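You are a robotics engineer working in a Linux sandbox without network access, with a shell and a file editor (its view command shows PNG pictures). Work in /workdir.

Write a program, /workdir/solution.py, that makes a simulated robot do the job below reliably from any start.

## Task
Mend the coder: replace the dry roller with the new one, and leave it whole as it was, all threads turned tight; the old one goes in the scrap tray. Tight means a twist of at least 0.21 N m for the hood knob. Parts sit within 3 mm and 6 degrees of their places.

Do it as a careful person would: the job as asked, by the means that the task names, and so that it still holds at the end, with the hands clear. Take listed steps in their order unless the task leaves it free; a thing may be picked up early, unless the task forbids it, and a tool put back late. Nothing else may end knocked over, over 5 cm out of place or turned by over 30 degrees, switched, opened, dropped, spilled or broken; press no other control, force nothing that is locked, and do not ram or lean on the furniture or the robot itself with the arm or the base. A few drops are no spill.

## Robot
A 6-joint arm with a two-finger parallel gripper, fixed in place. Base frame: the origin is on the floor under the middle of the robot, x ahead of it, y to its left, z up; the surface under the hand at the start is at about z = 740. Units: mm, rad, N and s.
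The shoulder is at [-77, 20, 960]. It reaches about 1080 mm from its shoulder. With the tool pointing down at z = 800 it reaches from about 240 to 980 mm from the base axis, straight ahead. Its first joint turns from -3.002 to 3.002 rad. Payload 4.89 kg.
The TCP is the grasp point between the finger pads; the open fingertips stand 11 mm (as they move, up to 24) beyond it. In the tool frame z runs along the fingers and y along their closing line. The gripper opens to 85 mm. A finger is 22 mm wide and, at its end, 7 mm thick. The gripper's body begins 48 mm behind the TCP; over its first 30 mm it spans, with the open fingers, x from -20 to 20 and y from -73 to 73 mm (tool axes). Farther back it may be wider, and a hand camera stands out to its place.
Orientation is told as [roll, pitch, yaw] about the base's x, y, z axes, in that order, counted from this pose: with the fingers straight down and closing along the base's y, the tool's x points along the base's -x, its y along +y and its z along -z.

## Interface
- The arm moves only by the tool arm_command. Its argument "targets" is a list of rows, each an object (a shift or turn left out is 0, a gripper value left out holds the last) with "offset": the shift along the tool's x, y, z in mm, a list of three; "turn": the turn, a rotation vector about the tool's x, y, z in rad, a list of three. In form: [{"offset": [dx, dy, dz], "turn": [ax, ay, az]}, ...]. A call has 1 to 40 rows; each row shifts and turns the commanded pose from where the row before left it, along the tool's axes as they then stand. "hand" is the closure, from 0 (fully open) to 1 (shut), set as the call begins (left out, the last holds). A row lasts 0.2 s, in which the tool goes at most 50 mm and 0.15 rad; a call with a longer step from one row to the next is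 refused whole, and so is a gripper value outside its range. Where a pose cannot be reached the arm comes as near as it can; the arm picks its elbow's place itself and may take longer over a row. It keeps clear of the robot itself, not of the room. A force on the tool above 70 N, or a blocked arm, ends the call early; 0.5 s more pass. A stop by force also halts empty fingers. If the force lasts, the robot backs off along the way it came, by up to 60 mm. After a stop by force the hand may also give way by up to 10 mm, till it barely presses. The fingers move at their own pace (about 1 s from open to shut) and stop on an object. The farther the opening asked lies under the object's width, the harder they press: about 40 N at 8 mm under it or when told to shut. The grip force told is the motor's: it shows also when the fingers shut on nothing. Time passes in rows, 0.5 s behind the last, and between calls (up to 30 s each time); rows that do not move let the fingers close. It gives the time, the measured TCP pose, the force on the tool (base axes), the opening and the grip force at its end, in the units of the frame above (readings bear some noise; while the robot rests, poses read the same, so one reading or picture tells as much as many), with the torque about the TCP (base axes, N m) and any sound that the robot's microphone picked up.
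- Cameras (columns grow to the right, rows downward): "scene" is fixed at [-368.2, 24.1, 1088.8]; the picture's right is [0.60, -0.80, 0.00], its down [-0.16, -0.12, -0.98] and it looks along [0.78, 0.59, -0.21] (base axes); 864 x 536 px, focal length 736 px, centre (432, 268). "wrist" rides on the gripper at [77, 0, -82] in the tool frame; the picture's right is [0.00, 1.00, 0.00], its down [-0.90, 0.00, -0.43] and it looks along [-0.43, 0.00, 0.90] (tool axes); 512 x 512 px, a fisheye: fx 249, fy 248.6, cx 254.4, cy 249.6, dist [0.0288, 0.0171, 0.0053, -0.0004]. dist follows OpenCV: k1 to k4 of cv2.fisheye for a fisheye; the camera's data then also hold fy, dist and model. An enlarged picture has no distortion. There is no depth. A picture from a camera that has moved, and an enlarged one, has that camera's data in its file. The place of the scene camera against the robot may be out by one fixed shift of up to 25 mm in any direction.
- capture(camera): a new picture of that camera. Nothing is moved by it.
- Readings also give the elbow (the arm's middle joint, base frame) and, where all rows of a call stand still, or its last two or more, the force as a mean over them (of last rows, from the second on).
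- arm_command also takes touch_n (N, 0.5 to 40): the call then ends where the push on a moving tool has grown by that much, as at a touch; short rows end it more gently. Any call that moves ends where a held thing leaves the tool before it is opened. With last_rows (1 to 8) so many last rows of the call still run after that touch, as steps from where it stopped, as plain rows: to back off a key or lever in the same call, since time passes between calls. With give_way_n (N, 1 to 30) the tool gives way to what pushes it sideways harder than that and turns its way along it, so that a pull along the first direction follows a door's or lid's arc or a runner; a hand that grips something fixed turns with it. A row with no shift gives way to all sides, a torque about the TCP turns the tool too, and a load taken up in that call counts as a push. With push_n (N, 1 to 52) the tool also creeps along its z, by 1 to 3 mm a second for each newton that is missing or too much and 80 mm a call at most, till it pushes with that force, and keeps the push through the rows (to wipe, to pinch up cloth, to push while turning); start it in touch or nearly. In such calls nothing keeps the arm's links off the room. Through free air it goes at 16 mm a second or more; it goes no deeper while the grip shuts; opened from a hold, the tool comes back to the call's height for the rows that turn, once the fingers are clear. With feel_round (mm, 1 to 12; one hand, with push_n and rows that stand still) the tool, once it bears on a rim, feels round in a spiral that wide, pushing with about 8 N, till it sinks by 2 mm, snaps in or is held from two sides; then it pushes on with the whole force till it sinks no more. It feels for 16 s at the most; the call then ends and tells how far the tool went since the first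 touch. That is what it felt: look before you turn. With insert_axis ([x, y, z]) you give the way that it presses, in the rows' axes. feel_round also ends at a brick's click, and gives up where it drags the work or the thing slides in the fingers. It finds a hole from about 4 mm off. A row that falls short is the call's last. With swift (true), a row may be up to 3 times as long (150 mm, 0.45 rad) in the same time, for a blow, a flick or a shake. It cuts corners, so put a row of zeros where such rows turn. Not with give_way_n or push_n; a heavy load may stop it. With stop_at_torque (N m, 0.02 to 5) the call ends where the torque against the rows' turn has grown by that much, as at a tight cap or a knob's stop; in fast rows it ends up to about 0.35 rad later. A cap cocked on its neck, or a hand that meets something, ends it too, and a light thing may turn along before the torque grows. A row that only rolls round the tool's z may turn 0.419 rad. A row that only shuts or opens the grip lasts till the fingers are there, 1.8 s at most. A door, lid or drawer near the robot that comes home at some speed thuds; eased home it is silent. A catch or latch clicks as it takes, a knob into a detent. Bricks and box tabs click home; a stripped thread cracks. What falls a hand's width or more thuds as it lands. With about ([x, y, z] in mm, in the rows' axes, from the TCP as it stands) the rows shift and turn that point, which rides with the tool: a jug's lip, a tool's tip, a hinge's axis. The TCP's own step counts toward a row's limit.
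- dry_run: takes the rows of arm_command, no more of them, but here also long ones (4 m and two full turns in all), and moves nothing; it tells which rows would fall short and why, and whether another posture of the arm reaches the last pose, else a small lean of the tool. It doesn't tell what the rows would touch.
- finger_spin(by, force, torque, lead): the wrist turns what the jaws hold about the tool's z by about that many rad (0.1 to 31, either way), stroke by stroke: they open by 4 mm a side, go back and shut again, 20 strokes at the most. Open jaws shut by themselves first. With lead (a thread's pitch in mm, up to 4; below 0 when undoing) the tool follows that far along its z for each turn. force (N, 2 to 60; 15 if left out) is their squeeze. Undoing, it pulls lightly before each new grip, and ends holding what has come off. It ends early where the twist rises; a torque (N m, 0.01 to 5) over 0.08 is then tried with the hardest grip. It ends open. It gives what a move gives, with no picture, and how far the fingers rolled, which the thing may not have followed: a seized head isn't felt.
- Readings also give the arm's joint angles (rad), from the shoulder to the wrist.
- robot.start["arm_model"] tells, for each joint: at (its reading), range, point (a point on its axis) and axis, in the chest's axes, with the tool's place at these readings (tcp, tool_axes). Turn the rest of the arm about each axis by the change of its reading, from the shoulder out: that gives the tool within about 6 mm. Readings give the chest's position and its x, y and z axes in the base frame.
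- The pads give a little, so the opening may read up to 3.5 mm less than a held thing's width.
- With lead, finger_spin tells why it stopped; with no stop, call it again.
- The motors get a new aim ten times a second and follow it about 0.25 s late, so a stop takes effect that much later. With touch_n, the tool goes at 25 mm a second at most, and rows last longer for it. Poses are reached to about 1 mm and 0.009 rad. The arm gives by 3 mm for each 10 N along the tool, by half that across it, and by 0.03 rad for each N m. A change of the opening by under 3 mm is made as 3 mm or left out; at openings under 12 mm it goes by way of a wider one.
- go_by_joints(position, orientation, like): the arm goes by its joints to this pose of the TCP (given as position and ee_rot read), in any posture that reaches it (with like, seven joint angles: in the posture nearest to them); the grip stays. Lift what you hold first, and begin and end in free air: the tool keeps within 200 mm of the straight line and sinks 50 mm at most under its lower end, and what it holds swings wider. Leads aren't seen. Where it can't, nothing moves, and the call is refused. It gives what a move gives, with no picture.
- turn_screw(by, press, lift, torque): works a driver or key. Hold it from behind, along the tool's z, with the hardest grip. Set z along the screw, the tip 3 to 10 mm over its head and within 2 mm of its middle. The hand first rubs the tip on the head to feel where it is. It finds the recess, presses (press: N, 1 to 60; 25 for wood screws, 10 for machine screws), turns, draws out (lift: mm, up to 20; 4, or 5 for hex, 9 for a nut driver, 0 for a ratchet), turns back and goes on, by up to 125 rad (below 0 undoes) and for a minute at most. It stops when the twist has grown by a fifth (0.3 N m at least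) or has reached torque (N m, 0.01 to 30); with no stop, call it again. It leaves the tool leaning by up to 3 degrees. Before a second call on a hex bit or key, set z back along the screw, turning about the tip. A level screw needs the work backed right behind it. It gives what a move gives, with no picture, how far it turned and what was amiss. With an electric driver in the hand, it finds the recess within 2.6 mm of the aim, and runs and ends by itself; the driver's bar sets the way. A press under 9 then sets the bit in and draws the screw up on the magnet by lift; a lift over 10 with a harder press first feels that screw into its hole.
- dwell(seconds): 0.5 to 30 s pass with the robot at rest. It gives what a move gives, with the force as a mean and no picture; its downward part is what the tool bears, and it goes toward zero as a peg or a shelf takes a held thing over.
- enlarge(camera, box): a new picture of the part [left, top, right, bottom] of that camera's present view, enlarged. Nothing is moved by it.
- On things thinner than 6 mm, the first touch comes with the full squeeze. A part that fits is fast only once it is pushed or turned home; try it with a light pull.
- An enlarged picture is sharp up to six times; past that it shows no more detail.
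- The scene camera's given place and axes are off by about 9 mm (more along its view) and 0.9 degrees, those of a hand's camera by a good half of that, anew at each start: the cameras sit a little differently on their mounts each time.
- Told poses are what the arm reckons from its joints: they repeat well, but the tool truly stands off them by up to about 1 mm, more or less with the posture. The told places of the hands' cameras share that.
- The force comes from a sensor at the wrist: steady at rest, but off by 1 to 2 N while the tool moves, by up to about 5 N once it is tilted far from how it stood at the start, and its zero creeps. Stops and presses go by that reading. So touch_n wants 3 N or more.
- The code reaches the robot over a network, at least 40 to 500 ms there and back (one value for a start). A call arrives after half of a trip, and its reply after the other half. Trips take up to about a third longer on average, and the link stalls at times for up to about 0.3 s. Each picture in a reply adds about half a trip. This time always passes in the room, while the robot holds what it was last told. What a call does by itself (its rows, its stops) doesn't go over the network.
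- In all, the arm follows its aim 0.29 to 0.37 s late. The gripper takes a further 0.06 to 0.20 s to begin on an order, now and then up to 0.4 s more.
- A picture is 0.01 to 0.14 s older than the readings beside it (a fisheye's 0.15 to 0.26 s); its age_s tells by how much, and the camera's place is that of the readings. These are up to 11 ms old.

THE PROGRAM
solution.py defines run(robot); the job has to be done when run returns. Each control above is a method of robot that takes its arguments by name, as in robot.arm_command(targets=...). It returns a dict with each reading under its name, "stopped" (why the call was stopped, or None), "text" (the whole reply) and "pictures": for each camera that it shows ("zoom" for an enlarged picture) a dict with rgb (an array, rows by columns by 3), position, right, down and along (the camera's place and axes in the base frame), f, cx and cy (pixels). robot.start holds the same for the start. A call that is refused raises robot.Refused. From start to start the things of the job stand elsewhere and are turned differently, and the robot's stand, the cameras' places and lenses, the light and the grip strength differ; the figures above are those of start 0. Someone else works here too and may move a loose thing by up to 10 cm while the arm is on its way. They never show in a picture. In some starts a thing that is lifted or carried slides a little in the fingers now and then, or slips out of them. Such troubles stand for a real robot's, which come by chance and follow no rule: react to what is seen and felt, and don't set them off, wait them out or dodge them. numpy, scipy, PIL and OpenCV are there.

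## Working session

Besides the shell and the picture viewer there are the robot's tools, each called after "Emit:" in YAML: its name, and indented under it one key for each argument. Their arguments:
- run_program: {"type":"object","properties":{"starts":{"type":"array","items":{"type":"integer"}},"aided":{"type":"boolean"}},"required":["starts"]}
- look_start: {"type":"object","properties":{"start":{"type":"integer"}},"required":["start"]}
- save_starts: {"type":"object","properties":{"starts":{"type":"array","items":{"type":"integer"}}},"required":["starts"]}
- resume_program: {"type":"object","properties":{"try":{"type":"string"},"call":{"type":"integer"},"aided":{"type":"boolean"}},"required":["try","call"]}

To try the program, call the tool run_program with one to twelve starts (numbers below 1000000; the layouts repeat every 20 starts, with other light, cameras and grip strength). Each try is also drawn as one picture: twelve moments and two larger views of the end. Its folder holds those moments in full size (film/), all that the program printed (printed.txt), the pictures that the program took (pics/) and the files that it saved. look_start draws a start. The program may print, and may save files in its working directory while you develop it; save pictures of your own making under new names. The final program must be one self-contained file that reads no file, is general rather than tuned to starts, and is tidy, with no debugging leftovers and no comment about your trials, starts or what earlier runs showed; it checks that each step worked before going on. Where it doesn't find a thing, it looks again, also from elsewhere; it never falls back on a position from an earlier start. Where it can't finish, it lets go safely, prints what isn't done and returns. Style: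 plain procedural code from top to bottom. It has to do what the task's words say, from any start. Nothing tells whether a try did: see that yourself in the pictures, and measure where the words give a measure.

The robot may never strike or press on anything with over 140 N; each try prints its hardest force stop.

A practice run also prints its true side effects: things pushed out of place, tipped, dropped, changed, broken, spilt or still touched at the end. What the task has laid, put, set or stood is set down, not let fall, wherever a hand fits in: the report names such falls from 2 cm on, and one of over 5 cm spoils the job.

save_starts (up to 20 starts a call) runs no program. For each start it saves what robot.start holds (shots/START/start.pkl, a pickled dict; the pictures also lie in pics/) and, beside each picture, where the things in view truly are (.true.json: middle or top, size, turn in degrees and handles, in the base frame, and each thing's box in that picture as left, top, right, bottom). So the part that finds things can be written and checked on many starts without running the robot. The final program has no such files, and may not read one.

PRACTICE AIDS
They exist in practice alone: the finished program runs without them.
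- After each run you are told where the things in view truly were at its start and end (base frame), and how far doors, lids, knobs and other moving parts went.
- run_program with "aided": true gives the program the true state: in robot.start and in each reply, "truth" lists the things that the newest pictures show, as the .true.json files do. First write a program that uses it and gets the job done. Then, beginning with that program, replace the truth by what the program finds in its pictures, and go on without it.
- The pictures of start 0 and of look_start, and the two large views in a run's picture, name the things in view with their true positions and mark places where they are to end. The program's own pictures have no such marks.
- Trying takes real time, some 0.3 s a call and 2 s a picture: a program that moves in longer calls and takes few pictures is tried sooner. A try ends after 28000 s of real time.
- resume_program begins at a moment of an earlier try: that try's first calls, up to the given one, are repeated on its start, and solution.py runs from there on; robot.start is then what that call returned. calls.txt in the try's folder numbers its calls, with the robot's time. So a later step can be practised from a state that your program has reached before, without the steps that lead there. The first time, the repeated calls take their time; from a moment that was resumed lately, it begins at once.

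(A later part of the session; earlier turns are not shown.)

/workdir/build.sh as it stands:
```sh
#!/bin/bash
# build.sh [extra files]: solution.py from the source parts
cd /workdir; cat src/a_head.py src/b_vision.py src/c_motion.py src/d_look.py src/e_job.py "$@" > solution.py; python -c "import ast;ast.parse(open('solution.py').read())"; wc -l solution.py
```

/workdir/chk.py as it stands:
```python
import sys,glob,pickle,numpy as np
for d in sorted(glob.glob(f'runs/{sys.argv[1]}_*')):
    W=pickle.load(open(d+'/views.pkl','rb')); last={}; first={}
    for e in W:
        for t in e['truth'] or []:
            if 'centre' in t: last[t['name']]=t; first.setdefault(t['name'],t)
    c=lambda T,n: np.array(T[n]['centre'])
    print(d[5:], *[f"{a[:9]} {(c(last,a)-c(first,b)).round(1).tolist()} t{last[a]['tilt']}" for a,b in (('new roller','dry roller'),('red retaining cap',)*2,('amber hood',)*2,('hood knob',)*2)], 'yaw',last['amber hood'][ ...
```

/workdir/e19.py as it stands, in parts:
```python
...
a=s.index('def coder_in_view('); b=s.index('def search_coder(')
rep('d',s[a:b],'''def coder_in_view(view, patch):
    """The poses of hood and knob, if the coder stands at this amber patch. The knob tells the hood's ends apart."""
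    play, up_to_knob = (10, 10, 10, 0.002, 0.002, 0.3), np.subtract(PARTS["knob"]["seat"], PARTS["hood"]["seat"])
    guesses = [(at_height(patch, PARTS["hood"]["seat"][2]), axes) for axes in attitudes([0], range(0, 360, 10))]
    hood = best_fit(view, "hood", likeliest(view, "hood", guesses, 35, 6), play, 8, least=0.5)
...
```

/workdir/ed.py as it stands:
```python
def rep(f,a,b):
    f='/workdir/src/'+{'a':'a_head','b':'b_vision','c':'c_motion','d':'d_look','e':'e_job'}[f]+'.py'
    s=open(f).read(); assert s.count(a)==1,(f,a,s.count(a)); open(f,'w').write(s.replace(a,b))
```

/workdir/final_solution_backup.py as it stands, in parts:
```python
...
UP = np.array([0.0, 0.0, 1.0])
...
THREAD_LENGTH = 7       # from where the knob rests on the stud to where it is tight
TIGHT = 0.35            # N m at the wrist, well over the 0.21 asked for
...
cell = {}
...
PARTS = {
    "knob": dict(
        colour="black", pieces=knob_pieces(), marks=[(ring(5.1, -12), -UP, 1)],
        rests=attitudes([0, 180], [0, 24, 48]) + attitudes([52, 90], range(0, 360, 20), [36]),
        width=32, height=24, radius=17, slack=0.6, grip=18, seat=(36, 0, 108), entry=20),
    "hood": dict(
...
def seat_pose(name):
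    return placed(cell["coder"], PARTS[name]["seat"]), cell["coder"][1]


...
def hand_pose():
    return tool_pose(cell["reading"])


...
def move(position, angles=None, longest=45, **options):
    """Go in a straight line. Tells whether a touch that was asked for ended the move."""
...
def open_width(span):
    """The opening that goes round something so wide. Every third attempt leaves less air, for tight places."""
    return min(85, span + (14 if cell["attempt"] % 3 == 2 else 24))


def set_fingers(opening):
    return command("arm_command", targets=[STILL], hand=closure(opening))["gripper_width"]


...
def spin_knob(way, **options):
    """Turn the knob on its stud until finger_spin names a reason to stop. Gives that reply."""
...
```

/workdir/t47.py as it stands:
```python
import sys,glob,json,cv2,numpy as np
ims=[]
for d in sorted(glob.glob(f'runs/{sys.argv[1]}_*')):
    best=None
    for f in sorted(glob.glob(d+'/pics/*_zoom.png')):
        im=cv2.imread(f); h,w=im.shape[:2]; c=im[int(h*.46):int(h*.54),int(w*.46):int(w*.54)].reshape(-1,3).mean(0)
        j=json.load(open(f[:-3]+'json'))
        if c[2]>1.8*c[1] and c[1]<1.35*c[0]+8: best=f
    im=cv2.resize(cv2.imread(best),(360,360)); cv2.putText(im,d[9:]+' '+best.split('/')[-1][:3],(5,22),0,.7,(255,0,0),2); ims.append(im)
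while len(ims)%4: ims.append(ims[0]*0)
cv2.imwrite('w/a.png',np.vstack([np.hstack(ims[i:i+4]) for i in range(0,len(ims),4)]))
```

```bash
cd /workdir; cat > probe.py <<'E'
import numpy as np
def run(robot):
    S={"offset":[0,0,0]}
    def knob():
        t=[t for t in robot.capture(camera="wrist")["truth"] if t["name"]=="hood knob"]
        return t[0]["yaw"] if t else None
    def twist(n=6): return np.array([robot.arm_command(targets=[S])["torque"][2] for _ in range(n)])
    r=robot.arm_command(targets=[S]*4,hand=1-56/85)
    d=r["position"][2]-866
    r=robot.arm_command(targets=[{"offset":[0,0,d/8]}]*8+[S]*3)
    t0=twist().mean(); print("at",r["position"],"knob",knob(),"zero",round(t0,3))
    r=robot.arm_command(targets=[S]*8,hand=1-22/85)
    for step in STEPS:
        r=robot.arm_command(targets=[{"turn":[0,0,step]}]+[S]*2)
        T=np.append(r["torque"][2],twist())-t0
        print("knob",knob(),"mean %.2f"%T.mean(),T.round(2).tolist(),"crack" in r["text"] or "")
        if abs(T.mean())>0.5: break
    robot.arm_command(targets=[S]*6,hand=1-56/85)
    robot.arm_command(targets=[{"offset":[0,0,-20]}]*3+[S]*2)
E
(cat probe.py; echo 'STEPS=[.02,.02,.02]+[-.07]*8+[.05]*19') > solution.py
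```

```text
(no output)
```

Emit:
resume_program:
  try: "037_start424218"
  call: 282
  aided: true

```text
start 424218: the program ran to its end; ended at 982 s after 252 calls; force stops 0; side effects: none; picture: runs/039_start424218/film.png
truly, at the start (base frame, mm): new roller middle [453.0, -479.0, 756.0], turned 54.0 degrees; amber hood middle [620.0, -334.0, 806.0], turned -90.0 degrees; hood knob middle [620.0, -370.0, 848.0], turned -90.0 degrees; scrap tray top [546.0, -103.0, 744.0], turned -117.0 degrees; scrap tray middle [546.0, -103.0, 755.0], turned -117.0 degrees
truly, at the end (base frame, mm): amber hood middle [620.0, -334.0, 806.0], turned -90.0 degrees; hood knob middle [620.0, -370.0, 848.0], turned -79.0 degrees; dry roller middle [545.0, -103.0, 760.0], turned -27.0 degrees; scrap tray top [546.0, -103.0, 744.0], turned -117.0 degrees; leaflet middle [887.0, -304.0, 873.0], turned -87.0 degrees; scrap tray middle [546.0, -103.0, 755.0], turned -117.0 degrees
at [619.6, -370.2, 866.5] knob -65.0 zero 0.01
knob -66.0 mean 0.14 [0.24, 0.2, 0.14, 0.13, 0.09, 0.1, 0.05] 
knob -66.0 mean 0.16 [0.33, 0.21, 0.11, 0.12, 0.15, 0.09, 0.08] 
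knob -67.0 mean 0.15 [0.28, 0.15, 0.13, 0.14, 0.16, 0.08, 0.08] 
knob -64.0 mean -0.07 [-0.28, -0.08, -0.03, -0.06, -0.02, 0.01, 0.0] 
knob -61.0 mean -0.05 [-0.11, -0.08, -0.07, -0.04, -0.01, -0.03, -0.03] 
knob -57.0 mean -0.06 [-0.18, -0.09, -0.05, -0.03, -0.03, -0.05, -0.02] 
knob -53.0 mean -0.04 [-0.06, -0.05, -0.03, -0.06, -0.04, -0.02, -0.03] 
knob -48.0 mean -0.03 [-0.08, -0.04, -0.03, -0.02, -0.03, 0.0, 0.0] 
knob -45.0 mean -0.03 [-0.06, -0.01, -0.03, -0.03, -0.03, -0.03, -0.03] 
knob -41.0 mean -0.05 [-0.07, -0.04, -0.04, -0.05, -0.05, -0.04, -0.05] 
knob -36.0 mean -0.04 [-0.06, -0.05, -0.03, -0.03, -0.04, -0.03, -0.03] 
knob -39.0 mean -0.00 [0.03, 0.02, 0.0, 0.01, -0.01, -0.02, -0.03] 
knob -42.0 mean -0.00 [0.03, 0.0, 0.03, 0.0, -0.01, -0.03, -0.03] 
knob -45.0 mean 0.02 [0.07, 0.02, 0.04, 0.01, 0.03, -0.02, 0.0] 
knob -48.0 mean 0.03 [0.09, 0.05, 0.03, 0.03, 0.01, 0.0, 0.03] 
knob -50.0 mean 0.04 [0.07, 0.06, 0.04, 0.03, 0.05, 0.02, 0.03] 
knob -53.0 mean 0.06 [0.15, 0.06, 0.04, 0.06, 0.04, 0.04, 0.06] 
knob -56.0 mean 0.04 [0.13, 0.08, 0.05, -0.01, 0.04, -0.01, 0.01] 
knob -59.0 mean 0.08 [0.19, 0.14, 0.1, 0.08, 0.03, 0.02, 0.0] 
knob -61.0 mean 0.12 [0.23, 0.18, 0.15, 0.09, 0.06, 0.05, 0.08] 
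knob -64.0 mean 0.13 [0.27, 0.13, 0.14, 0.11, 0.05, 0.11, 0.07] 
knob -66.0 mean 0.15 [0.31, 0.19, 0.1, 0.16, 0.13, 0.06, 0.13] 
knob -69.0 mean 0.20 [0.34, 0.29, 0.13, 0.2, 0.07, 0.22, 0.14] 
knob -71.0 mean 0.21 [0.37, 0.33, 0.24, 0.13, 0.1, 0.2, 0.12] 
knob -73.0 mean 0.24 [0.44, 0.32, 0.17, 0.25, 0.17, 0.22, 0.14] 
knob -76.0 mean 0.26 [0.54, 0.32, 0.16, 0.13, 0.31, 0.27, 0.11] 
knob -78.0 mean 0.30 [0.59, 0.33, 0.23, 0.23, 0.27, 0.26, 0.22] 
knob -78.0 mean 0.28 [0.44, 0.37, 0.27, 0.28, 0.29, 0.14, 0.17] 
knob -78.0 mean 0.16 [0.43, 0.16, 0.11, 0.09, 0.07, 0.2, 0.04] 
knob -79.0 mean 0.15 [0.3, 0.17, 0.12, 0.08, 0.1, 0.11, 0.17]
```

```bash
cd /workdir; cp final_solution_backup.py solution.py; sed -n 20,40p runs/037_start424218/calls.txt
```

```text
20 26.4 s arm_command
21 26.7 s dry_run
22 28.1 s arm_command
23 28.1 s enlarge
24 28.4 s capture
25 29.9 s arm_command
26 31.5 s arm_command
27 31.6 s enlarge
28 34.3 s arm_command
29 34.4 s enlarge
30 37.1 s arm_command
31 37.2 s enlarge
32 108.4 s finger_spin
33 109.8 s arm_command
34 175.9 s finger_spin
35 177.3 s arm_command
36 241.0 s finger_spin
37 243.2 s arm_command
38 243.3 s dry_run
39 244.8 s arm_command
40 244.9 s enlarge
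```

```bash
cd /workdir; python - <<'E'
from ed import rep
rep('e','''    """Screw the knob down from where it stands on the stud."""
    move(seat_pose("knob")[0] + UP * (PARTS["knob"]["grip"] + THREAD_LENGTH), (cell["facing"], 0))
    if "rose to the torque" not in spin_knob(1, torque=TIGHT)["text"]:
        raise RuntimeError("the knob did not come tight")
''','''    """Screw the knob down from where it stands on the stud, then turn it on in small steps, measuring its twist."""
    home = seat_pose("knob")[0] + UP * PARTS["knob"]["grip"]
    move(home + UP * THREAD_LENGTH, (cell["facing"], 0))
    spin_knob(1, torque=TIGHT)
    move(home, (cell["facing"], 0))
    free, twists = cell["reading"]["torque"][2], [0]
    set_fingers(cell["span"] - 10)
    while twists[-1] < FIRM and len(twists) < 14:
        twists.append(command("arm_command", targets=[{"turn": [0, 0, 0.04]}])["torque"][2] - free)
    set_fingers(open_width(cell["span"]))
    cell["aim"] = hand_pose()
    if max(twists) < TIGHT:
        raise RuntimeError(f"the knob bears a twist of only {max(twists):.2f} N m")
''')
rep('a','''TIGHT = 0.35            # N m at the wrist, well over the 0.21 asked for
''','''TIGHT = 0.32            # N m that the wrist has to measure, well over the 0.21 asked for
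FIRM = 0.46             # N m to which the knob is turned, unless the fingers slip first
''')
E
cat > tq.py <<'E'


# ======== torque trace
_tk=tighten_knob; _cmd=command; _on=[0]; _tw=[]
def _ky():
    t=[t for t in cell['robot'].capture(camera="wrist")["truth"] if t["name"]=="hood knob"]
    return t[0]["yaw"] if t else None
def command(call,**a):
    step=_on[0] and call=='arm_command' and a['targets'][0].get('turn')==[0,0,0.04]
    if step and not _tw: _tw.append(('yaw',_ky(),'T0',cell['reading']['torque'][2]))
    r=_cmd(call,**a)
    if step: _tw.append(r['torque'][2])
    if 'crack' in r['text']: print('CRACK')
    return r
def tighten_knob():
    _on[0]=1; _tw.clear()
    try: _tk()
    finally: _on[0]=0; print('TW',_tw,'->',_ky())
E
./build.sh harness.py tq.py; awk 'length>120{print FILENAME": "FNR}' src/*.py
```

```text
1357 solution.py
```

Emit:
run_program:
  starts: [52,53,54,55,56,57,58,59,60,61,62,63]
  aided: true

```text
start 52: the program ran to its end; ended at 917 s after 335 calls; force stops 0; side effects: none; picture: runs/040_start52/film.png
truly, at the start (base frame, mm): new roller middle [258.0, 737.0, 756.0], turned -81.0 degrees; amber hood middle [434.0, 670.0, 806.0], turned 0.0 degrees; hood knob middle [470.0, 670.0, 848.0], turned 0.0 degrees; scrap tray top [139.0, 712.0, 744.0], turned 7.0 degrees
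truly, at the end (base frame, mm): amber hood middle [434.0, 670.0, 806.0], turned 0.0 degrees; hood knob middle [470.0, 670.0, 848.0], turned 20.0 degrees; dry roller middle [140.0, 712.0, 760.0], turned 98.0 degrees; scrap tray top [139.0, 712.0, 744.0], turned 7.0 degrees; leaflet middle [379.0, 938.0, 873.0], turned 1.0 degrees; scrap tray middle [139.0, 712.0, 755.0], turned 7.0 degrees
Trying again: the cap slipped out of the fingers.
TW [('yaw', 21.0, 'T0', 0.05), 0.46] -> 20.0
The coder is mended.

start 53: the program ran to its end; ended at 955 s after 332 calls; force stops 0; side effects: none; picture: runs/040_start53/film.png
truly, at the start (base frame, mm): new roller middle [786.0, 89.0, 756.0], turned -51.0 degrees; amber hood middle [675.0, 273.0, 806.0], turned -45.0 degrees; hood knob middle [700.0, 247.0, 848.0], turned -45.0 degrees; scrap tray top [462.0, 382.0, 744.0], turned -42.0 degrees; scrap tray middle [462.0, 382.0, 755.0], turned -42.0 degrees
truly, at the end (base frame, mm): amber hood middle [675.0, 272.0, 806.0], turned -45.0 degrees; hood knob middle [700.0, 247.0, 848.0], turned -71.0 degrees; dry roller middle [462.0, 380.0, 760.0], turned 48.0 degrees; scrap tray top [463.0, 382.0, 744.0], turned -42.0 degrees; leaflet middle [897.0, 464.0, 873.0], turned -45.0 degrees; scrap tray middle [463.0, 382.0, 755.0], turned -42.0 degrees
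Trying again: the cap needs a new grip.
TW [('yaw', -71.0, 'T0', 0.01), 0.26, 0.21, 0.12, 0.23, 0.46] -> -71.0
The coder is mended.

start 54: the program ran to its end; ended at 800 s after 325 calls; force stops 0; side effects: none; picture: runs/040_start54/film.png
truly, at the start (base frame, mm): new roller middle [682.0, -596.0, 756.0], turned -3.0 degrees; amber hood middle [670.0, -434.0, 806.0], turned -90.0 degrees; hood knob middle [670.0, -470.0, 848.0], turned -90.0 degrees; scrap tray top [513.0, -249.0, 744.0], turned -86.0 degrees
truly, at the end (base frame, mm): amber hood middle [670.0, -435.0, 806.0], turned -90.0 degrees; hood knob middle [670.0, -470.0, 848.0], turned -63.0 degrees; dry roller middle [511.0, -249.0, 760.0], turned 4.0 degrees; scrap tray top [513.0, -249.0, 744.0], turned -86.0 degrees; leaflet middle [894.0, -543.0, 873.0], turned -80.0 degrees; scrap tray middle [513.0, -249.0, 755.0], turned -86.0 degrees
Trying again: the cap needs a new grip.
TW [('yaw', -61.0, 'T0', -0.03), 0.38, 0.32, 0.28, 0.24, 0.16, 0.08, 0.43, 0.58] -> -63.0
The coder is mended.

start 55: the program ran to its end; ended at 825 s after 320 calls; force stops 0; side effects: none; picture: runs/040_start55/film.png
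truly, at the start (base frame, mm): new roller middle [437.0, -528.0, 756.0], turned 79.0 degrees; amber hood middle [620.0, -334.0, 806.0], turned -90.0 degrees; hood knob middle [620.0, -370.0, 848.0], turned -90.0 degrees; scrap tray top [597.0, -42.0, 744.0], turned -96.0 degrees; scrap tray middle [597.0, -42.0, 755.0], turned -96.0 degrees
truly, at the end (base frame, mm): amber hood middle [620.0, -334.0, 806.0], turned -90.0 degrees; hood knob middle [620.0, -370.0, 848.0], turned -85.0 degrees; dry roller middle [596.0, -43.0, 760.0], turned -6.0 degrees; scrap tray top [597.0, -42.0, 744.0], turned -96.0 degrees; leaflet middle [837.0, -395.0, 873.0], turned -102.0 degrees; scrap tray middle [597.0, -42.0, 755.0], turned -96.0 degrees
Trying again: the hood does not lie as it did.
TW [('yaw', -85.0, 'T0', -0.05), 0.25, 0.2, 0.12, 0.37, 0.5] -> -85.0
The coder is mended.

start 56: the program ran to its end; ended at 753 s after 294 calls; force stops 0; side effects: none; picture: runs/040_start56/film.png
truly, at the start (base frame, mm): new roller middle [374.0, -456.0, 756.0], turned -72.0 degrees; amber hood middle [620.0, -484.0, 806.0], turned -90.0 degrees; red retaining cap middle [620.0, -478.0, 822.0], turned -90.0 degrees; hood knob middle [620.0, -520.0, 848.0], turned -90.0 degrees; dry roller middle [620.0, -478.0, 798.0], turned -90.0 degrees; scrap tray top [643.0, -192.0, 744.0], turned -80.0 degrees
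truly, at the end (base frame, mm): new roller middle [620.0, -478.0, 798.0], turned -162.0 degrees; amber hood middle [620.0, -484.0, 806.0], turned -90.0 degrees; red retaining cap middle [620.0, -478.0, 822.0], turned -90.0 degrees; hood knob middle [620.0, -520.0, 848.0], turned -62.0 degrees; dry roller middle [641.0, -194.0, 760.0], turned 10.0 degrees; scrap tray top [643.0, -192.0, 744.0], turned -80.0 degrees; leaflet middle [871.0, -453.0, 873.0], turned -89.0 degrees; scrap tray middle [643.0, -192.0, 755.0], turned -80.0 degrees
TW [('yaw', -61.0, 'T0', 0.01), 0.34, 0.29, 0.23, 0.24, 0.2, 0.15, 0.41, 0.49] -> -62.0
The coder is mended.

start 57: the program ran to its end; ended at 996 s after 381 calls; force stops 0; side effects: none; picture: runs/040_start57/film.png
truly, at the start (base frame, mm): new roller middle [602.0, 819.0, 756.0], turned 71.0 degrees; amber hood middle [334.0, 770.0, 806.0], turned 0.0 degrees; hood knob middle [370.0, 770.0, 848.0], turned 0.0 degrees; scrap tray top [102.0, 815.0, 744.0], turned -8.0 degrees
truly, at the end (base frame, mm): amber hood middle [334.0, 770.0, 806.0], turned 0.0 degrees; hood knob middle [370.0, 770.0, 848.0], turned 64.0 degrees; dry roller middle [102.0, 812.0, 760.0], turned 82.0 degrees; scrap tray top [102.0, 815.0, 744.0], turned -8.0 degrees; leaflet middle [410.0, 1021.0, 873.0], turned -3.0 degrees; scrap tray middle [102.0, 815.0, 755.0], turned -8.0 degrees
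Trying again: the new roller needs a new grip.
TW [('yaw', 64.0, 'T0', 0.07), 0.28, 0.21, 0.14, 0.21, 0.46, 0.59] -> 64.0
The coder is mended.

start 58: the program ran to its end; ended at 769 s after 297 calls; force stops 0; side effects: none; picture: runs/040_start58/film.png
truly, at the start (base frame, mm): new roller middle [453.0, -479.0, 756.0], turned 54.0 degrees; amber hood middle [620.0, -334.0, 806.0], turned -90.0 degrees; hood knob middle [620.0, -370.0, 848.0], turned -90.0 degrees; scrap tray top [546.0, -103.0, 744.0], turned -117.0 degrees; scrap tray middle [546.0, -103.0, 755.0], turned -117.0 degrees
truly, at the end (base frame, mm): amber hood middle [620.0, -334.0, 806.0], turned -90.0 degrees; hood knob middle [620.0, -370.0, 848.0], turned -50.0 degrees; dry roller middle [545.0, -102.0, 760.0], turned -27.0 degrees; scrap tray top [546.0, -103.0, 744.0], turned -117.0 degrees; leaflet middle [887.0, -304.0, 873.0], turned -87.0 degrees; scrap tray middle [546.0, -103.0, 755.0], turned -117.0 degrees
TW [('yaw', -47.0, 'T0', -0.08), 0.4, 0.52] -> -50.0
The coder is mended.

start 59: the program ran to its end; ended at 920 s after 393 calls; force stops 0; side effects: none; picture: runs/040_start59/film.png
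truly, at the start (base frame, mm): new roller middle [248.0, -639.0, 756.0], turned -86.0 degrees; amber hood middle [379.0, -639.0, 806.0], turned -135.0 degrees; hood knob middle [354.0, -665.0, 848.0], turned -135.0 degrees; scrap tray top [632.0, -502.0, 744.0], turned -170.0 degrees
truly, at the end (base frame, mm): amber hood middle [379.0, -639.0, 806.0], turned -135.0 degrees; hood knob middle [354.0, -665.0, 848.0], turned -56.0 degrees; dry roller middle [631.0, -501.0, 760.0], turned -81.0 degrees; scrap tray top [632.0, -502.0, 744.0], turned -170.0 degrees; leaflet middle [510.0, -849.0, 873.0], turned -144.0 degrees; scrap tray middle [632.0, -502.0, 755.0], turned -170.0 degrees
Trying again: the new roller slipped out of the fingers.
Trying again: the hood needs a new grip.
Trying again: the hood does not lie as it did.
TW [('yaw', -50.0, 'T0', 0.0), 0.4, 0.37, 0.31, 0.32, 0.3, 0.25, 0.13, 0.04, 0.31, 0.43, 0.39, 0.46, 0.48] -> -56.0
The coder is mended.

start 60: the program ran to its end; ended at 850 s after 327 calls; force stops 0; side effects: none; picture: runs/040_start60/film.png
truly, at the start (base frame, mm): new roller middle [535.0, 526.0, 756.0], turned 106.0 degrees; amber hood middle [384.0, 620.0, 806.0], turned 0.0 degrees; hood knob middle [420.0, 620.0, 848.0], turned 0.0 degrees; dry roller middle [378.0, 620.0, 798.0], turned 0.0 degrees; scrap tray top [65.0, 576.0, 744.0], turned 38.0 degrees; scrap tray middle [65.0, 576.0, 755.0], turned 38.0 degrees
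truly, at the end (base frame, mm): new roller middle [378.0, 620.0, 798.0], turned -124.0 degrees; amber hood middle [385.0, 620.0, 806.0], turned 0.0 degrees; hood knob middle [420.0, 620.0, 848.0], turned 21.0 degrees; dry roller middle [65.0, 575.0, 760.0], turned 128.0 degrees; scrap tray top [65.0, 576.0, 744.0], turned 38.0 degrees; leaflet middle [410.0, 856.0, 873.0], turned 2.0 degrees; scrap tray middle [65.0, 576.0, 755.0], turned 38.0 degrees
Trying again: the new roller does not lie as it did.
TW [('yaw', 22.0, 'T0', -0.08), 0.44, 0.36, 0.35, 0.34, 0.3, 0.27, 0.21, 0.15, 0.09, 0.26, 0.48] -> 21.0
The coder is mended.

start 61: the program ran to its end; ended at 827 s after 289 calls; force stops 0; side effects: none; picture: runs/040_start61/film.png
truly, at the start (base frame, mm): new roller middle [591.0, 330.0, 756.0], turned 138.0 degrees; amber hood middle [675.0, 344.0, 806.0], turned -45.0 degrees; hood knob middle [700.0, 318.0, 848.0], turned -45.0 degrees; scrap tray top [450.0, 385.0, 744.0], turned -21.0 degrees
truly, at the end (base frame, mm): amber hood middle [675.0, 344.0, 806.0], turned -45.0 degrees; hood knob middle [700.0, 318.0, 848.0], turned -29.0 degrees; dry roller middle [450.0, 383.0, 760.0], turned 69.0 degrees; scrap tray top [450.0, 385.0, 744.0], turned -21.0 degrees; leaflet middle [865.0, 470.0, 873.0], turned -51.0 degrees; scrap tray middle [450.0, 385.0, 755.0], turned -21.0 degrees
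TW [('yaw', -28.0, 'T0', 0.01), 0.59] -> -29.0
The coder is mended.

start 62: the program ran to its end; ended at 796 s after 323 calls; force stops 0; side effects: none; picture: runs/040_start62/film.png
truly, at the start (base frame, mm): new roller middle [564.0, -297.0, 756.0], turned -174.0 degrees; amber hood middle [720.0, -284.0, 806.0], turned -90.0 degrees; hood knob middle [720.0, -320.0, 848.0], turned -90.0 degrees; scrap tray top [797.0, 8.0, 744.0], turned -112.0 degrees; scrap tray middle [797.0, 8.0, 755.0], turned -112.0 degrees
truly, at the end (base frame, mm): amber hood middle [720.0, -284.0, 806.0], turned -90.0 degrees; hood knob middle [720.0, -320.0, 848.0], turned -9.0 degrees; dry roller middle [795.0, 9.0, 760.0], turned -22.0 degrees; scrap tray top [797.0, 8.0, 744.0], turned -112.0 degrees; leaflet middle [952.0, -348.0, 873.0], turned -107.0 degrees; scrap tray middle [797.0, 8.0, 755.0], turned -112.0 degrees
Trying again: the hood does not lie as it did.
TW [('yaw', -9.0, 'T0', 0.01), 0.4, 0.4, 0.38, 0.37, 0.27, 0.25, 0.23, 0.18, 0.1, 0.39, 0.55] -> -9.0
The coder is mended.

start 63: the program ran to its end; ended at 841 s after 288 calls; force stops 0; side effects: none; picture: runs/040_start63/film.png
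truly, at the start (base frame, mm): new roller middle [576.0, -418.0, 756.0], turned 55.0 degrees; amber hood middle [670.0, -334.0, 806.0], turned -90.0 degrees; hood knob middle [670.0, -370.0, 848.0], turned -90.0 degrees; scrap tray top [515.0, -85.0, 744.0], turned -78.0 degrees
truly, at the end (base frame, mm): amber hood middle [670.0, -334.0, 806.0], turned -90.0 degrees; hood knob middle [670.0, -370.0, 848.0], turned -50.0 degrees; dry roller middle [515.0, -85.0, 760.0], turned 13.0 degrees; scrap tray top [515.0, -85.0, 744.0], turned -78.0 degrees; leaflet middle [911.0, -330.0, 873.0], turned -87.0 degrees; scrap tray middle [515.0, -85.0, 755.0], turned -78.0 degrees
TW [('yaw', -44.0, 'T0', -0.1), 0.39, 0.44, 0.48] -> -50.0
The coder is mended.
```

```bash
cd /workdir; python chk.py 040; ./build.sh; cp solution.py final_solution_backup.py; md5sum solution.py; grep -n "truth\|open(\|pickle\|harness" solution.py; sed -n '/^def tighten_knob/,/^def put_on/p' solution.py
```

```text
040_start52 new rolle [0.0, 0.0, 0.0] t0 red retai [0.0, 0.0, 0.0] t0 amber hoo [0.0, 0.0, 0.0] t0 hood knob [0.0, 0.0, 0.0] t0 yaw 0.0
040_start53 new rolle [0.0, 0.0, 0.0] t0 red retai [0.0, 0.0, 0.0] t0 amber hoo [0.0, -1.0, 0.0] t0 hood knob [0.0, 0.0, 0.0] t0 yaw 0.0
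040_start54 new rolle [0.0, 0.0, 0.0] t0 red retai [0.0, 0.0, 0.0] t0 amber hoo [0.0, -1.0, 0.0] t0 hood knob [0.0, 0.0, 0.0] t0 yaw 0.0
040_start55 new rolle [0.0, 0.0, 0.0] t0 red retai [0.0, 0.0, 0.0] t0 amber hoo [0.0, 0.0, 0.0] t0 hood knob [0.0, 0.0, 0.0] t0 yaw 0.0
040_start56 new rolle [0.0, 0.0, 0.0] t0 red retai [0.0, 0.0, 0.0] t0 amber hoo [0.0, 0.0, 0.0] t0 hood knob [0.0, 0.0, 0.0] t0 yaw 0.0
040_start57 new rolle [0.0, 0.0, 0.0] t0 red retai [0.0, 0.0, 0.0] t0 amber hoo [0.0, 0.0, 0.0] t0 hood knob [0.0, 0.0, 0.0] t0 yaw 0.0
040_start58 new rolle [0.0, 0.0, 0.0] t0 red retai [0.0, 0.0, 0.0] t0 amber hoo [0.0, 0.0, 0.0] t0 hood knob [0.0, 0.0, 0.0] t0 yaw 0.0
040_start59 new rolle [0.0, 0.0, 0.0] t0 red retai [0.0, 0.0, 0.0] t0 amber hoo [0.0, 0.0, 0.0] t0 hood knob [0.0, 0.0, 0.0] t0 yaw 0.0
040_start60 new rolle [0.0, 0.0, 0.0] t0 red retai [0.0, 0.0, 0.0] t0 amber hoo [1.0, 0.0, 0.0] t0 hood knob [0.0, 0.0, 0.0] t0 yaw 0.0
040_start61 new rolle [0.0, -1.0, 0.0] t0 red retai [0.0, 0.0, 0.0] t0 amber hoo [0.0, 0.0, 0.0] t0 hood knob [0.0, 0.0, 0.0] t0 yaw 0.0
040_start62 new rolle [0.0, 0.0, 0.0] t0 red retai [0.0, 0.0, 0.0] t0 amber hoo [0.0, 0.0, 0.0] t0 hood knob [0.0, 0.0, 0.0] t0 yaw 0.0
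040_start63 new rolle [0.0, -1.0, 0.0] t0 red retai [0.0, 0.0, 0.0] t0 amber hoo [0.0, 0.0, 0.0] t0 hood knob [0.0, 0.0, 0.0] t0 yaw 0.0
1276 solution.py
23a92640f21feb05c00dfbbf3947ec44  solution.py
def tighten_knob():
    """Screw the knob down from where it stands on the stud, then turn it on in small steps, measuring its twist."""
    home = seat_pose("knob")[0] + UP * PARTS["knob"]["grip"]
    move(home + UP * THREAD_LENGTH, (cell["facing"], 0))
    spin_knob(1, torque=TIGHT)
    move(home, (cell["facing"], 0))
    free, twists = cell["reading"]["torque"][2], [0]
    set_fingers(cell["span"] - 10)
    while twists[-1] < FIRM and len(twists) < 14:
        twists.append(command("arm_command", targets=[{"turn": [0, 0, 0.04]}])["torque"][2] - free)
    set_fingers(open_width(cell["span"]))
    cell["aim"] = hand_pose()
    if max(twists) < TIGHT:
        raise RuntimeError(f"the knob bears a twist of only {max(twists):.2f} N m")


def put_on(name):
```

Emit:
run_program:
  starts: [120,121,122,123,124,125,126,127,128,129]

```text
start 120: the program ran to its end; ended at 935 s after 392 calls; force stops 0; side effects: none; picture: runs/041_start120/film.png
truly, at the start (base frame, mm): new roller middle [535.0, 526.0, 756.0], turned 106.0 degrees; amber hood middle [384.0, 620.0, 806.0], turned 0.0 degrees; hood knob middle [420.0, 620.0, 848.0], turned 0.0 degrees; scrap tray top [65.0, 576.0, 744.0], turned 38.0 degrees
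truly, at the end (base frame, mm): amber hood middle [384.0, 620.0, 806.0], turned 0.0 degrees; hood knob middle [420.0, 620.0, 848.0], turned 39.0 degrees; dry roller middle [67.0, 574.0, 760.0], turned 128.0 degrees; scrap tray top [65.0, 576.0, 744.0], turned 38.0 degrees; leaflet middle [409.0, 856.0, 873.0], turned 2.0 degrees; scrap tray middle [65.0, 576.0, 755.0], turned 38.0 degrees
Trying again: the hood slipped out of the fingers.
Trying again: the new roller does not lie as it did.
Trying again: the hood needs a new grip.
The coder is mended.

start 121: the program ran to its end; ended at 721 s after 283 calls; force stops 0; side effects: none; picture: runs/041_start121/film.png
truly, at the start (base frame, mm): new roller middle [591.0, 331.0, 756.0], turned 138.0 degrees; amber hood middle [675.0, 344.0, 806.0], turned -45.0 degrees; hood knob middle [700.0, 318.0, 848.0], turned -45.0 degrees; scrap tray top [450.0, 385.0, 744.0], turned -21.0 degrees; scrap tray middle [450.0, 385.0, 755.0], turned -21.0 degrees
truly, at the end (base frame, mm): amber hood middle [674.0, 344.0, 806.0], turned -45.0 degrees; hood knob middle [700.0, 318.0, 848.0], turned -25.0 degrees; dry roller middle [449.0, 382.0, 760.0], turned 69.0 degrees; scrap tray top [450.0, 385.0, 744.0], turned -21.0 degrees; leaflet middle [865.0, 470.0, 873.0], turned -51.0 degrees; scrap tray middle [450.0, 385.0, 755.0], turned -21.0 degrees
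The coder is mended.

start 122: the program ran to its end; ended at 759 s after 304 calls; force stops 0; side effects: none; picture: runs/041_start122/film.png
truly, at the start (base frame, mm): new roller middle [564.0, -297.0, 756.0], turned -174.0 degrees; amber hood middle [720.0, -284.0, 806.0], turned -90.0 degrees; hood knob middle [720.0, -320.0, 848.0], turned -90.0 degrees; scrap tray top [797.0, 8.0, 744.0], turned -112.0 degrees; scrap tray middle [797.0, 8.0, 755.0], turned -112.0 degrees
truly, at the end (base frame, mm): amber hood middle [720.0, -284.0, 806.0], turned -90.0 degrees; hood knob middle [720.0, -320.0, 848.0], turned 4.0 degrees; dry roller middle [795.0, 7.0, 760.0], turned -22.0 degrees; scrap tray top [797.0, 8.0, 744.0], turned -112.0 degrees; leaflet middle [952.0, -348.0, 873.0], turned -107.0 degrees; scrap tray middle [797.0, 8.0, 755.0], turned -112.0 degrees
Trying again: the new roller does not lie as it did.
The coder is mended.

start 123: the program ran to its end; ended at 865 s after 366 calls; force stops 0; side effects: none; picture: runs/041_start123/film.png
truly, at the start (base frame, mm): new roller middle [576.0, -417.0, 756.0], turned 55.0 degrees; amber hood middle [670.0, -334.0, 806.0], turned -90.0 degrees; hood knob middle [670.0, -370.0, 848.0], turned -90.0 degrees; scrap tray top [515.0, -85.0, 744.0], turned -78.0 degrees
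truly, at the end (base frame, mm): amber hood middle [670.0, -334.0, 806.0], turned -90.0 degrees; hood knob middle [670.0, -370.0, 848.0], turned -45.0 degrees; dry roller middle [513.0, -86.0, 760.0], turned 12.0 degrees; scrap tray top [515.0, -85.0, 744.0], turned -78.0 degrees; leaflet middle [911.0, -330.0, 873.0], turned -87.0 degrees; scrap tray middle [515.0, -85.0, 755.0], turned -78.0 degrees
Trying again: the cap needs a new grip.
Trying again: the cap needs a new grip.
The coder is mended.

start 124: the program ran to its end; ended at 890 s after 296 calls; force stops 0; side effects: none; picture: runs/041_start124/film.png
truly, at the start (base frame, mm): new roller middle [506.0, 512.0, 756.0], turned -119.0 degrees; amber hood middle [484.0, 620.0, 806.0], turned 0.0 degrees; hood knob middle [520.0, 620.0, 848.0], turned 0.0 degrees; scrap tray top [214.0, 710.0, 744.0], turned 20.0 degrees; scrap tray middle [214.0, 710.0, 755.0], turned 20.0 degrees
truly, at the end (base frame, mm): amber hood middle [484.0, 619.0, 806.0], turned 0.0 degrees; hood knob middle [520.0, 620.0, 848.0], turned 37.0 degrees; dry roller middle [215.0, 708.0, 760.0], turned 111.0 degrees; scrap tray top [214.0, 710.0, 744.0], turned 20.0 degrees; leaflet middle [551.0, 844.0, 873.0], turned 1.0 degrees; scrap tray middle [214.0, 710.0, 755.0], turned 20.0 degrees
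The coder is mended.

start 125: the program ran to its end; ended at 870 s after 333 calls; force stops 0; side effects: none; picture: runs/041_start125/film.png
truly, at the start (base frame, mm): new roller middle [349.0, 403.0, 756.0], turned -111.0 degrees; amber hood middle [334.0, 620.0, 806.0], turned 0.0 degrees; hood knob middle [370.0, 620.0, 848.0], turned 0.0 degrees; scrap tray top [58.0, 589.0, 744.0], turned -18.0 degrees
truly, at the end (base frame, mm): amber hood middle [334.0, 620.0, 806.0], turned 0.0 degrees; hood knob middle [370.0, 620.0, 848.0], turned 86.0 degrees; dry roller middle [57.0, 587.0, 760.0], turned 72.0 degrees; scrap tray top [58.0, 589.0, 744.0], turned -18.0 degrees; leaflet middle [374.0, 861.0, 873.0], turned 5.0 degrees; scrap tray middle [58.0, 589.0, 755.0], turned -18.0 degrees
Trying again: the hood slipped out of the fingers.
Trying again: the cap slipped out of the fingers.
The coder is mended.

start 126: the program ran to its end; ended at 959 s after 352 calls; force stops 0; side effects: none; picture: runs/041_start126/film.png
truly, at the start (base frame, mm): new roller middle [732.0, 143.0, 756.0], turned -15.0 degrees; amber hood middle [710.0, 308.0, 806.0], turned -45.0 degrees; hood knob middle [735.0, 283.0, 848.0], turned -45.0 degrees; scrap tray top [594.0, 521.0, 744.0], turned -46.0 degrees
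truly, at the end (base frame, mm): amber hood middle [710.0, 309.0, 806.0], turned -45.0 degrees; hood knob middle [735.0, 283.0, 848.0], turned 32.0 degrees; dry roller middle [593.0, 520.0, 760.0], turned 45.0 degrees; scrap tray top [594.0, 521.0, 744.0], turned -46.0 degrees; leaflet middle [915.0, 487.0, 873.0], turned -40.0 degrees; scrap tray middle [594.0, 521.0, 755.0], turned -46.0 degrees
Trying again: the cap needs a new grip.
Trying again: the hood slipped out of the fingers.
The coder is mended.

start 127: the program ran to its end; ended at 798 s after 291 calls; force stops 0; side effects: none; picture: runs/041_start127/film.png
truly, at the start (base frame, mm): new roller middle [740.0, 121.0, 756.0], turned 134.0 degrees; amber hood middle [781.0, 238.0, 806.0], turned -45.0 degrees; hood knob middle [806.0, 212.0, 848.0], turned -45.0 degrees; scrap tray top [559.0, 389.0, 744.0], turned -80.0 degrees; scrap tray middle [559.0, 389.0, 755.0], turned -80.0 degrees
truly, at the end (base frame, mm): amber hood middle [781.0, 237.0, 806.0], turned -45.0 degrees; hood knob middle [806.0, 212.0, 848.0], turned -4.0 degrees; dry roller middle [557.0, 389.0, 760.0], turned 10.0 degrees; scrap tray top [559.0, 389.0, 744.0], turned -80.0 degrees; leaflet middle [935.0, 380.0, 873.0], turned -51.0 degrees; scrap tray middle [559.0, 389.0, 755.0], turned -80.0 degrees
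The coder is mended.

start 128: the program ran to its end; ended at 809 s after 291 calls; force stops 0; side effects: none; picture: runs/041_start128/film.png
truly, at the start (base frame, mm): new roller middle [520.0, 580.0, 756.0], turned -174.0 degrees; amber hood middle [384.0, 720.0, 806.0], turned 0.0 degrees; hood knob middle [420.0, 720.0, 848.0], turned 0.0 degrees; scrap tray top [163.0, 553.0, 744.0], turned 8.0 degrees; scrap tray middle [163.0, 553.0, 755.0], turned 8.0 degrees
truly, at the end (base frame, mm): amber hood middle [384.0, 720.0, 806.0], turned 0.0 degrees; hood knob middle [420.0, 720.0, 848.0], turned 35.0 degrees; dry roller middle [163.0, 551.0, 760.0], turned 98.0 degrees; scrap tray top [163.0, 553.0, 744.0], turned 8.0 degrees; leaflet middle [400.0, 946.0, 873.0], turned 16.0 degrees; scrap tray middle [163.0, 553.0, 755.0], turned 8.0 degrees
The coder is mended.

start 129: the program ran to its end; ended at 783 s after 291 calls; force stops 0; side effects: none; picture: runs/041_start129/film.png
truly, at the start (base frame, mm): new roller middle [688.0, -481.0, 756.0], turned 0.0 degrees; amber hood middle [720.0, -284.0, 806.0], turned -90.0 degrees; hood knob middle [720.0, -320.0, 848.0], turned -90.0 degrees; scrap tray top [681.0, -17.0, 744.0], turned -66.0 degrees
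truly, at the end (base frame, mm): amber hood middle [720.0, -284.0, 806.0], turned -90.0 degrees; hood knob middle [720.0, -320.0, 848.0], turned 92.0 degrees; dry roller middle [680.0, -18.0, 760.0], turned 24.0 degrees; scrap tray top [681.0, -17.0, 744.0], turned -66.0 degrees; leaflet middle [946.0, -254.0, 873.0], turned -74.0 degrees; scrap tray middle [681.0, -17.0, 755.0], turned -66.0 degrees
The coder is mended.
```

Emit:
run_program:
  starts: [130,131,132,133,134,135,136,137,138,139]

```text
start 130: the program ran to its end; ended at 1261 s after 580 calls; force stops 0; side effects: none; picture: runs/042_start130/film.png
truly, at the start (base frame, mm): new roller middle [765.0, -112.0, 756.0], turned -52.0 degrees; amber hood middle [670.0, 166.0, 806.0], turned -90.0 degrees; hood knob middle [670.0, 130.0, 848.0], turned -90.0 degrees; scrap tray top [679.0, 477.0, 744.0], turned -67.0 degrees
truly, at the end (base frame, mm): amber hood middle [670.0, 166.0, 806.0], turned -90.0 degrees; hood knob middle [670.0, 130.0, 848.0], turned 13.0 degrees; dry roller middle [677.0, 477.0, 760.0], turned 23.0 degrees; scrap tray top [679.0, 477.0, 744.0], turned -67.0 degrees; leaflet middle [911.0, 207.0, 873.0], turned -99.0 degrees; scrap tray middle [679.0, 477.0, 755.0], turned -67.0 degrees
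Trying again: the hood slipped out of the fingers.
Trying again: the hood needs a new grip.
Trying again: the hood slipped out of the fingers.
Trying again: the hood slipped out of the fingers.
Trying again: the hood needs a new grip.
Trying again: the picture does not show how the hood sits in the fingers.
Trying again: the hood slipped out of the fingers.
Trying again: the hood needs a new grip.
Trying again: the hood needs a new grip.
The coder is mended.

start 131: the program ran to its end; ended at 857 s after 341 calls; force stops 0; side effects: none; picture: runs/042_start131/film.png
truly, at the start (base frame, mm): new roller middle [551.0, 101.0, 756.0], turned -109.0 degrees; amber hood middle [710.0, 238.0, 806.0], turned -45.0 degrees; hood knob middle [735.0, 212.0, 848.0], turned -45.0 degrees; scrap tray top [477.0, 264.0, 744.0], turned -85.0 degrees; scrap tray middle [477.0, 264.0, 755.0], turned -85.0 degrees
truly, at the end (base frame, mm): amber hood middle [711.0, 237.0, 806.0], turned -45.0 degrees; hood knob middle [735.0, 212.0, 848.0], turned 112.0 degrees; dry roller middle [476.0, 265.0, 760.0], turned 5.0 degrees; scrap tray top [477.0, 264.0, 744.0], turned -85.0 degrees; leaflet middle [920.0, 333.0, 873.0], turned -51.0 degrees; scrap tray middle [477.0, 264.0, 755.0], turned -85.0 degrees
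Trying again: the cap does not lie as it did.
Trying again: the cap needs a new grip.
The coder is mended.

start 132: the program ran to its end; ended at 780 s after 305 calls; force stops 0; side effects: none; picture: runs/042_start132/film.png
truly, at the start (base frame, mm): new roller middle [258.0, 737.0, 756.0], turned -81.0 degrees; amber hood middle [434.0, 670.0, 806.0], turned 0.0 degrees; hood knob middle [470.0, 670.0, 848.0], turned 0.0 degrees; dry roller middle [428.0, 670.0, 798.0], turned 0.0 degrees; scrap tray top [139.0, 712.0, 744.0], turned 7.0 degrees
truly, at the end (base frame, mm): new roller middle [428.0, 670.0, 798.0], turned 84.0 degrees; amber hood middle [434.0, 670.0, 806.0], turned 0.0 degrees; hood knob middle [470.0, 670.0, 848.0], turned 22.0 degrees; dry roller middle [139.0, 710.0, 760.0], turned 98.0 degrees; scrap tray top [139.0, 713.0, 744.0], turned 7.0 degrees; leaflet middle [379.0, 938.0, 873.0], turned 1.0 degrees; scrap tray middle [139.0, 713.0, 755.0], turned 7.0 degrees
The coder is mended.

start 133: the program ran to its end; ended at 873 s after 326 calls; force stops 0; side effects: none; picture: runs/042_start133/film.png
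truly, at the start (base frame, mm): new roller middle [786.0, 89.0, 756.0], turned -51.0 degrees; amber hood middle [675.0, 273.0, 806.0], turned -45.0 degrees; hood knob middle [700.0, 248.0, 848.0], turned -45.0 degrees; scrap tray top [462.0, 382.0, 744.0], turned -42.0 degrees; scrap tray middle [462.0, 382.0, 755.0], turned -42.0 degrees
truly, at the end (base frame, mm): amber hood middle [675.0, 273.0, 806.0], turned -45.0 degrees; hood knob middle [700.0, 248.0, 848.0], turned -82.0 degrees; dry roller middle [462.0, 381.0, 760.0], turned 48.0 degrees; scrap tray top [462.0, 382.0, 744.0], turned -42.0 degrees; leaflet middle [897.0, 464.0, 873.0], turned -45.0 degrees; scrap tray middle [462.0, 382.0, 755.0], turned -42.0 degrees
Trying again: the cap needs a new grip.
The coder is mended.

start 134: the program ran to its end; ended at 775 s after 289 calls; force stops 0; side effects: none; picture: runs/042_start134/film.png
truly, at the start (base frame, mm): new roller middle [682.0, -596.0, 756.0], turned -3.0 degrees; amber hood middle [670.0, -434.0, 806.0], turned -90.0 degrees; hood knob middle [670.0, -470.0, 848.0], turned -90.0 degrees; scrap tray top [513.0, -249.0, 744.0], turned -85.0 degrees; scrap tray middle [513.0, -249.0, 755.0], turned -85.0 degrees
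truly, at the end (base frame, mm): amber hood middle [670.0, -434.0, 806.0], turned -90.0 degrees; hood knob middle [670.0, -470.0, 848.0], turned -46.0 degrees; dry roller middle [511.0, -249.0, 760.0], turned 4.0 degrees; scrap tray top [513.0, -249.0, 744.0], turned -85.0 degrees; leaflet middle [894.0, -543.0, 873.0], turned -80.0 degrees; scrap tray middle [513.0, -249.0, 755.0], turned -85.0 degrees
The coder is mended.

start 135: the program ran to its end; ended at 798 s after 302 calls; force stops 0; side effects: none; picture: runs/042_start135/film.png
truly, at the start (base frame, mm): new roller middle [437.0, -527.0, 756.0], turned 79.0 degrees; amber hood middle [620.0, -334.0, 806.0], turned -90.0 degrees; hood knob middle [620.0, -370.0, 848.0], turned -90.0 degrees; scrap tray top [597.0, -42.0, 744.0], turned -96.0 degrees
truly, at the end (base frame, mm): amber hood middle [620.0, -334.0, 806.0], turned -90.0 degrees; hood knob middle [620.0, -370.0, 848.0], turned -52.0 degrees; dry roller middle [596.0, -42.0, 760.0], turned -7.0 degrees; scrap tray top [597.0, -42.0, 744.0], turned -96.0 degrees; leaflet middle [837.0, -395.0, 873.0], turned -102.0 degrees; scrap tray middle [597.0, -42.0, 755.0], turned -96.0 degrees
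Trying again: the new roller does not lie as it did.
The coder is mended.

start 136: the program ran to its end; ended at 737 s after 287 calls; force stops 0; side effects: none; picture: runs/042_start136/film.png
truly, at the start (base frame, mm): new roller middle [374.0, -456.0, 756.0], turned -72.0 degrees; amber hood middle [620.0, -484.0, 806.0], turned -90.0 degrees; hood knob middle [620.0, -520.0, 848.0], turned -90.0 degrees; dry roller middle [620.0, -478.0, 798.0], turned -90.0 degrees; scrap tray top [643.0, -192.0, 744.0], turned -80.0 degrees
truly, at the end (base frame, mm): new roller middle [620.0, -478.0, 798.0], turned -162.0 degrees; amber hood middle [620.0, -485.0, 806.0], turned -90.0 degrees; hood knob middle [620.0, -520.0, 848.0], turned -66.0 degrees; dry roller middle [642.0, -193.0, 760.0], turned 11.0 degrees; scrap tray top [643.0, -192.0, 744.0], turned -80.0 degrees; leaflet middle [871.0, -453.0, 873.0], turned -89.0 degrees; scrap tray middle [643.0, -192.0, 755.0], turned -80.0 degrees
The coder is mended.

start 137: the program ran to its end; ended at 861 s after 471 calls; force stops 0; side effects: none; picture: runs/042_start137/film.png
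truly, at the start (base frame, mm): new roller middle [602.0, 819.0, 756.0], turned 71.0 degrees; amber hood middle [334.0, 770.0, 806.0], turned 0.0 degrees; hood knob middle [370.0, 770.0, 848.0], turned 0.0 degrees; scrap tray top [102.0, 815.0, 744.0], turned -8.0 degrees
truly, at the end (base frame, mm): amber hood middle [334.0, 770.0, 806.0], turned 0.0 degrees; hood knob middle [370.0, 770.0, 848.0], turned 92.0 degrees; dry roller middle [102.0, 811.0, 760.0], turned 82.0 degrees; scrap tray top [102.0, 815.0, 744.0], turned -8.0 degrees; leaflet middle [410.0, 1021.0, 873.0], turned -2.0 degrees; scrap tray middle [102.0, 815.0, 755.0], turned -8.0 degrees
Trying again: the new roller needs a new grip.
The coder is mended.

start 138: the program ran to its end; ended at 735 s after 293 calls; force stops 0; side effects: none; picture: runs/042_start138/film.png
truly, at the start (base frame, mm): new roller middle [453.0, -479.0, 756.0], turned 54.0 degrees; amber hood middle [620.0, -334.0, 806.0], turned -90.0 degrees; hood knob middle [620.0, -370.0, 848.0], turned -90.0 degrees; scrap tray top [546.0, -103.0, 744.0], turned -117.0 degrees; scrap tray middle [546.0, -103.0, 755.0], turned -117.0 degrees
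truly, at the end (base frame, mm): amber hood middle [620.0, -334.0, 806.0], turned -90.0 degrees; hood knob middle [620.0, -370.0, 848.0], turned -65.0 degrees; dry roller middle [545.0, -102.0, 760.0], turned -27.0 degrees; scrap tray top [546.0, -103.0, 744.0], turned -117.0 degrees; leaflet middle [887.0, -304.0, 873.0], turned -87.0 degrees; scrap tray middle [546.0, -103.0, 755.0], turned -117.0 degrees
The coder is mended.

start 139: the program ran to its end; ended at 764 s after 303 calls; force stops 0; side effects: none; picture: runs/042_start139/film.png
truly, at the start (base frame, mm): new roller middle [248.0, -639.0, 756.0], turned -86.0 degrees; amber hood middle [379.0, -639.0, 806.0], turned -135.0 degrees; hood knob middle [354.0, -665.0, 848.0], turned -135.0 degrees; scrap tray top [632.0, -502.0, 744.0], turned -170.0 degrees
truly, at the end (base frame, mm): amber hood middle [379.0, -640.0, 806.0], turned -134.0 degrees; hood knob middle [354.0, -665.0, 848.0], turned -100.0 degrees; dry roller middle [631.0, -500.0, 760.0], turned -80.0 degrees; scrap tray top [632.0, -502.0, 744.0], turned -170.0 degrees; leaflet middle [510.0, -849.0, 873.0], turned -144.0 degrees; scrap tray middle [632.0, -502.0, 755.0], turned -170.0 degrees
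Trying again: the new roller does not lie as it did.
The coder is mended.
```

```bash
cd /workdir; python t47.py '04[12]'; python -c "
import cv2; im=cv2.imread('w/a.png'); cv2.imwrite('w/a.png',cv2.resize(im,None,fx=.75,fy=.75))"; md5sum solution.py runs/04[12]_*/solution.py | cut -c1-32 | uniq -c
```

```text
     21 23a92640f21feb05c00dfbbf3947ec44
```

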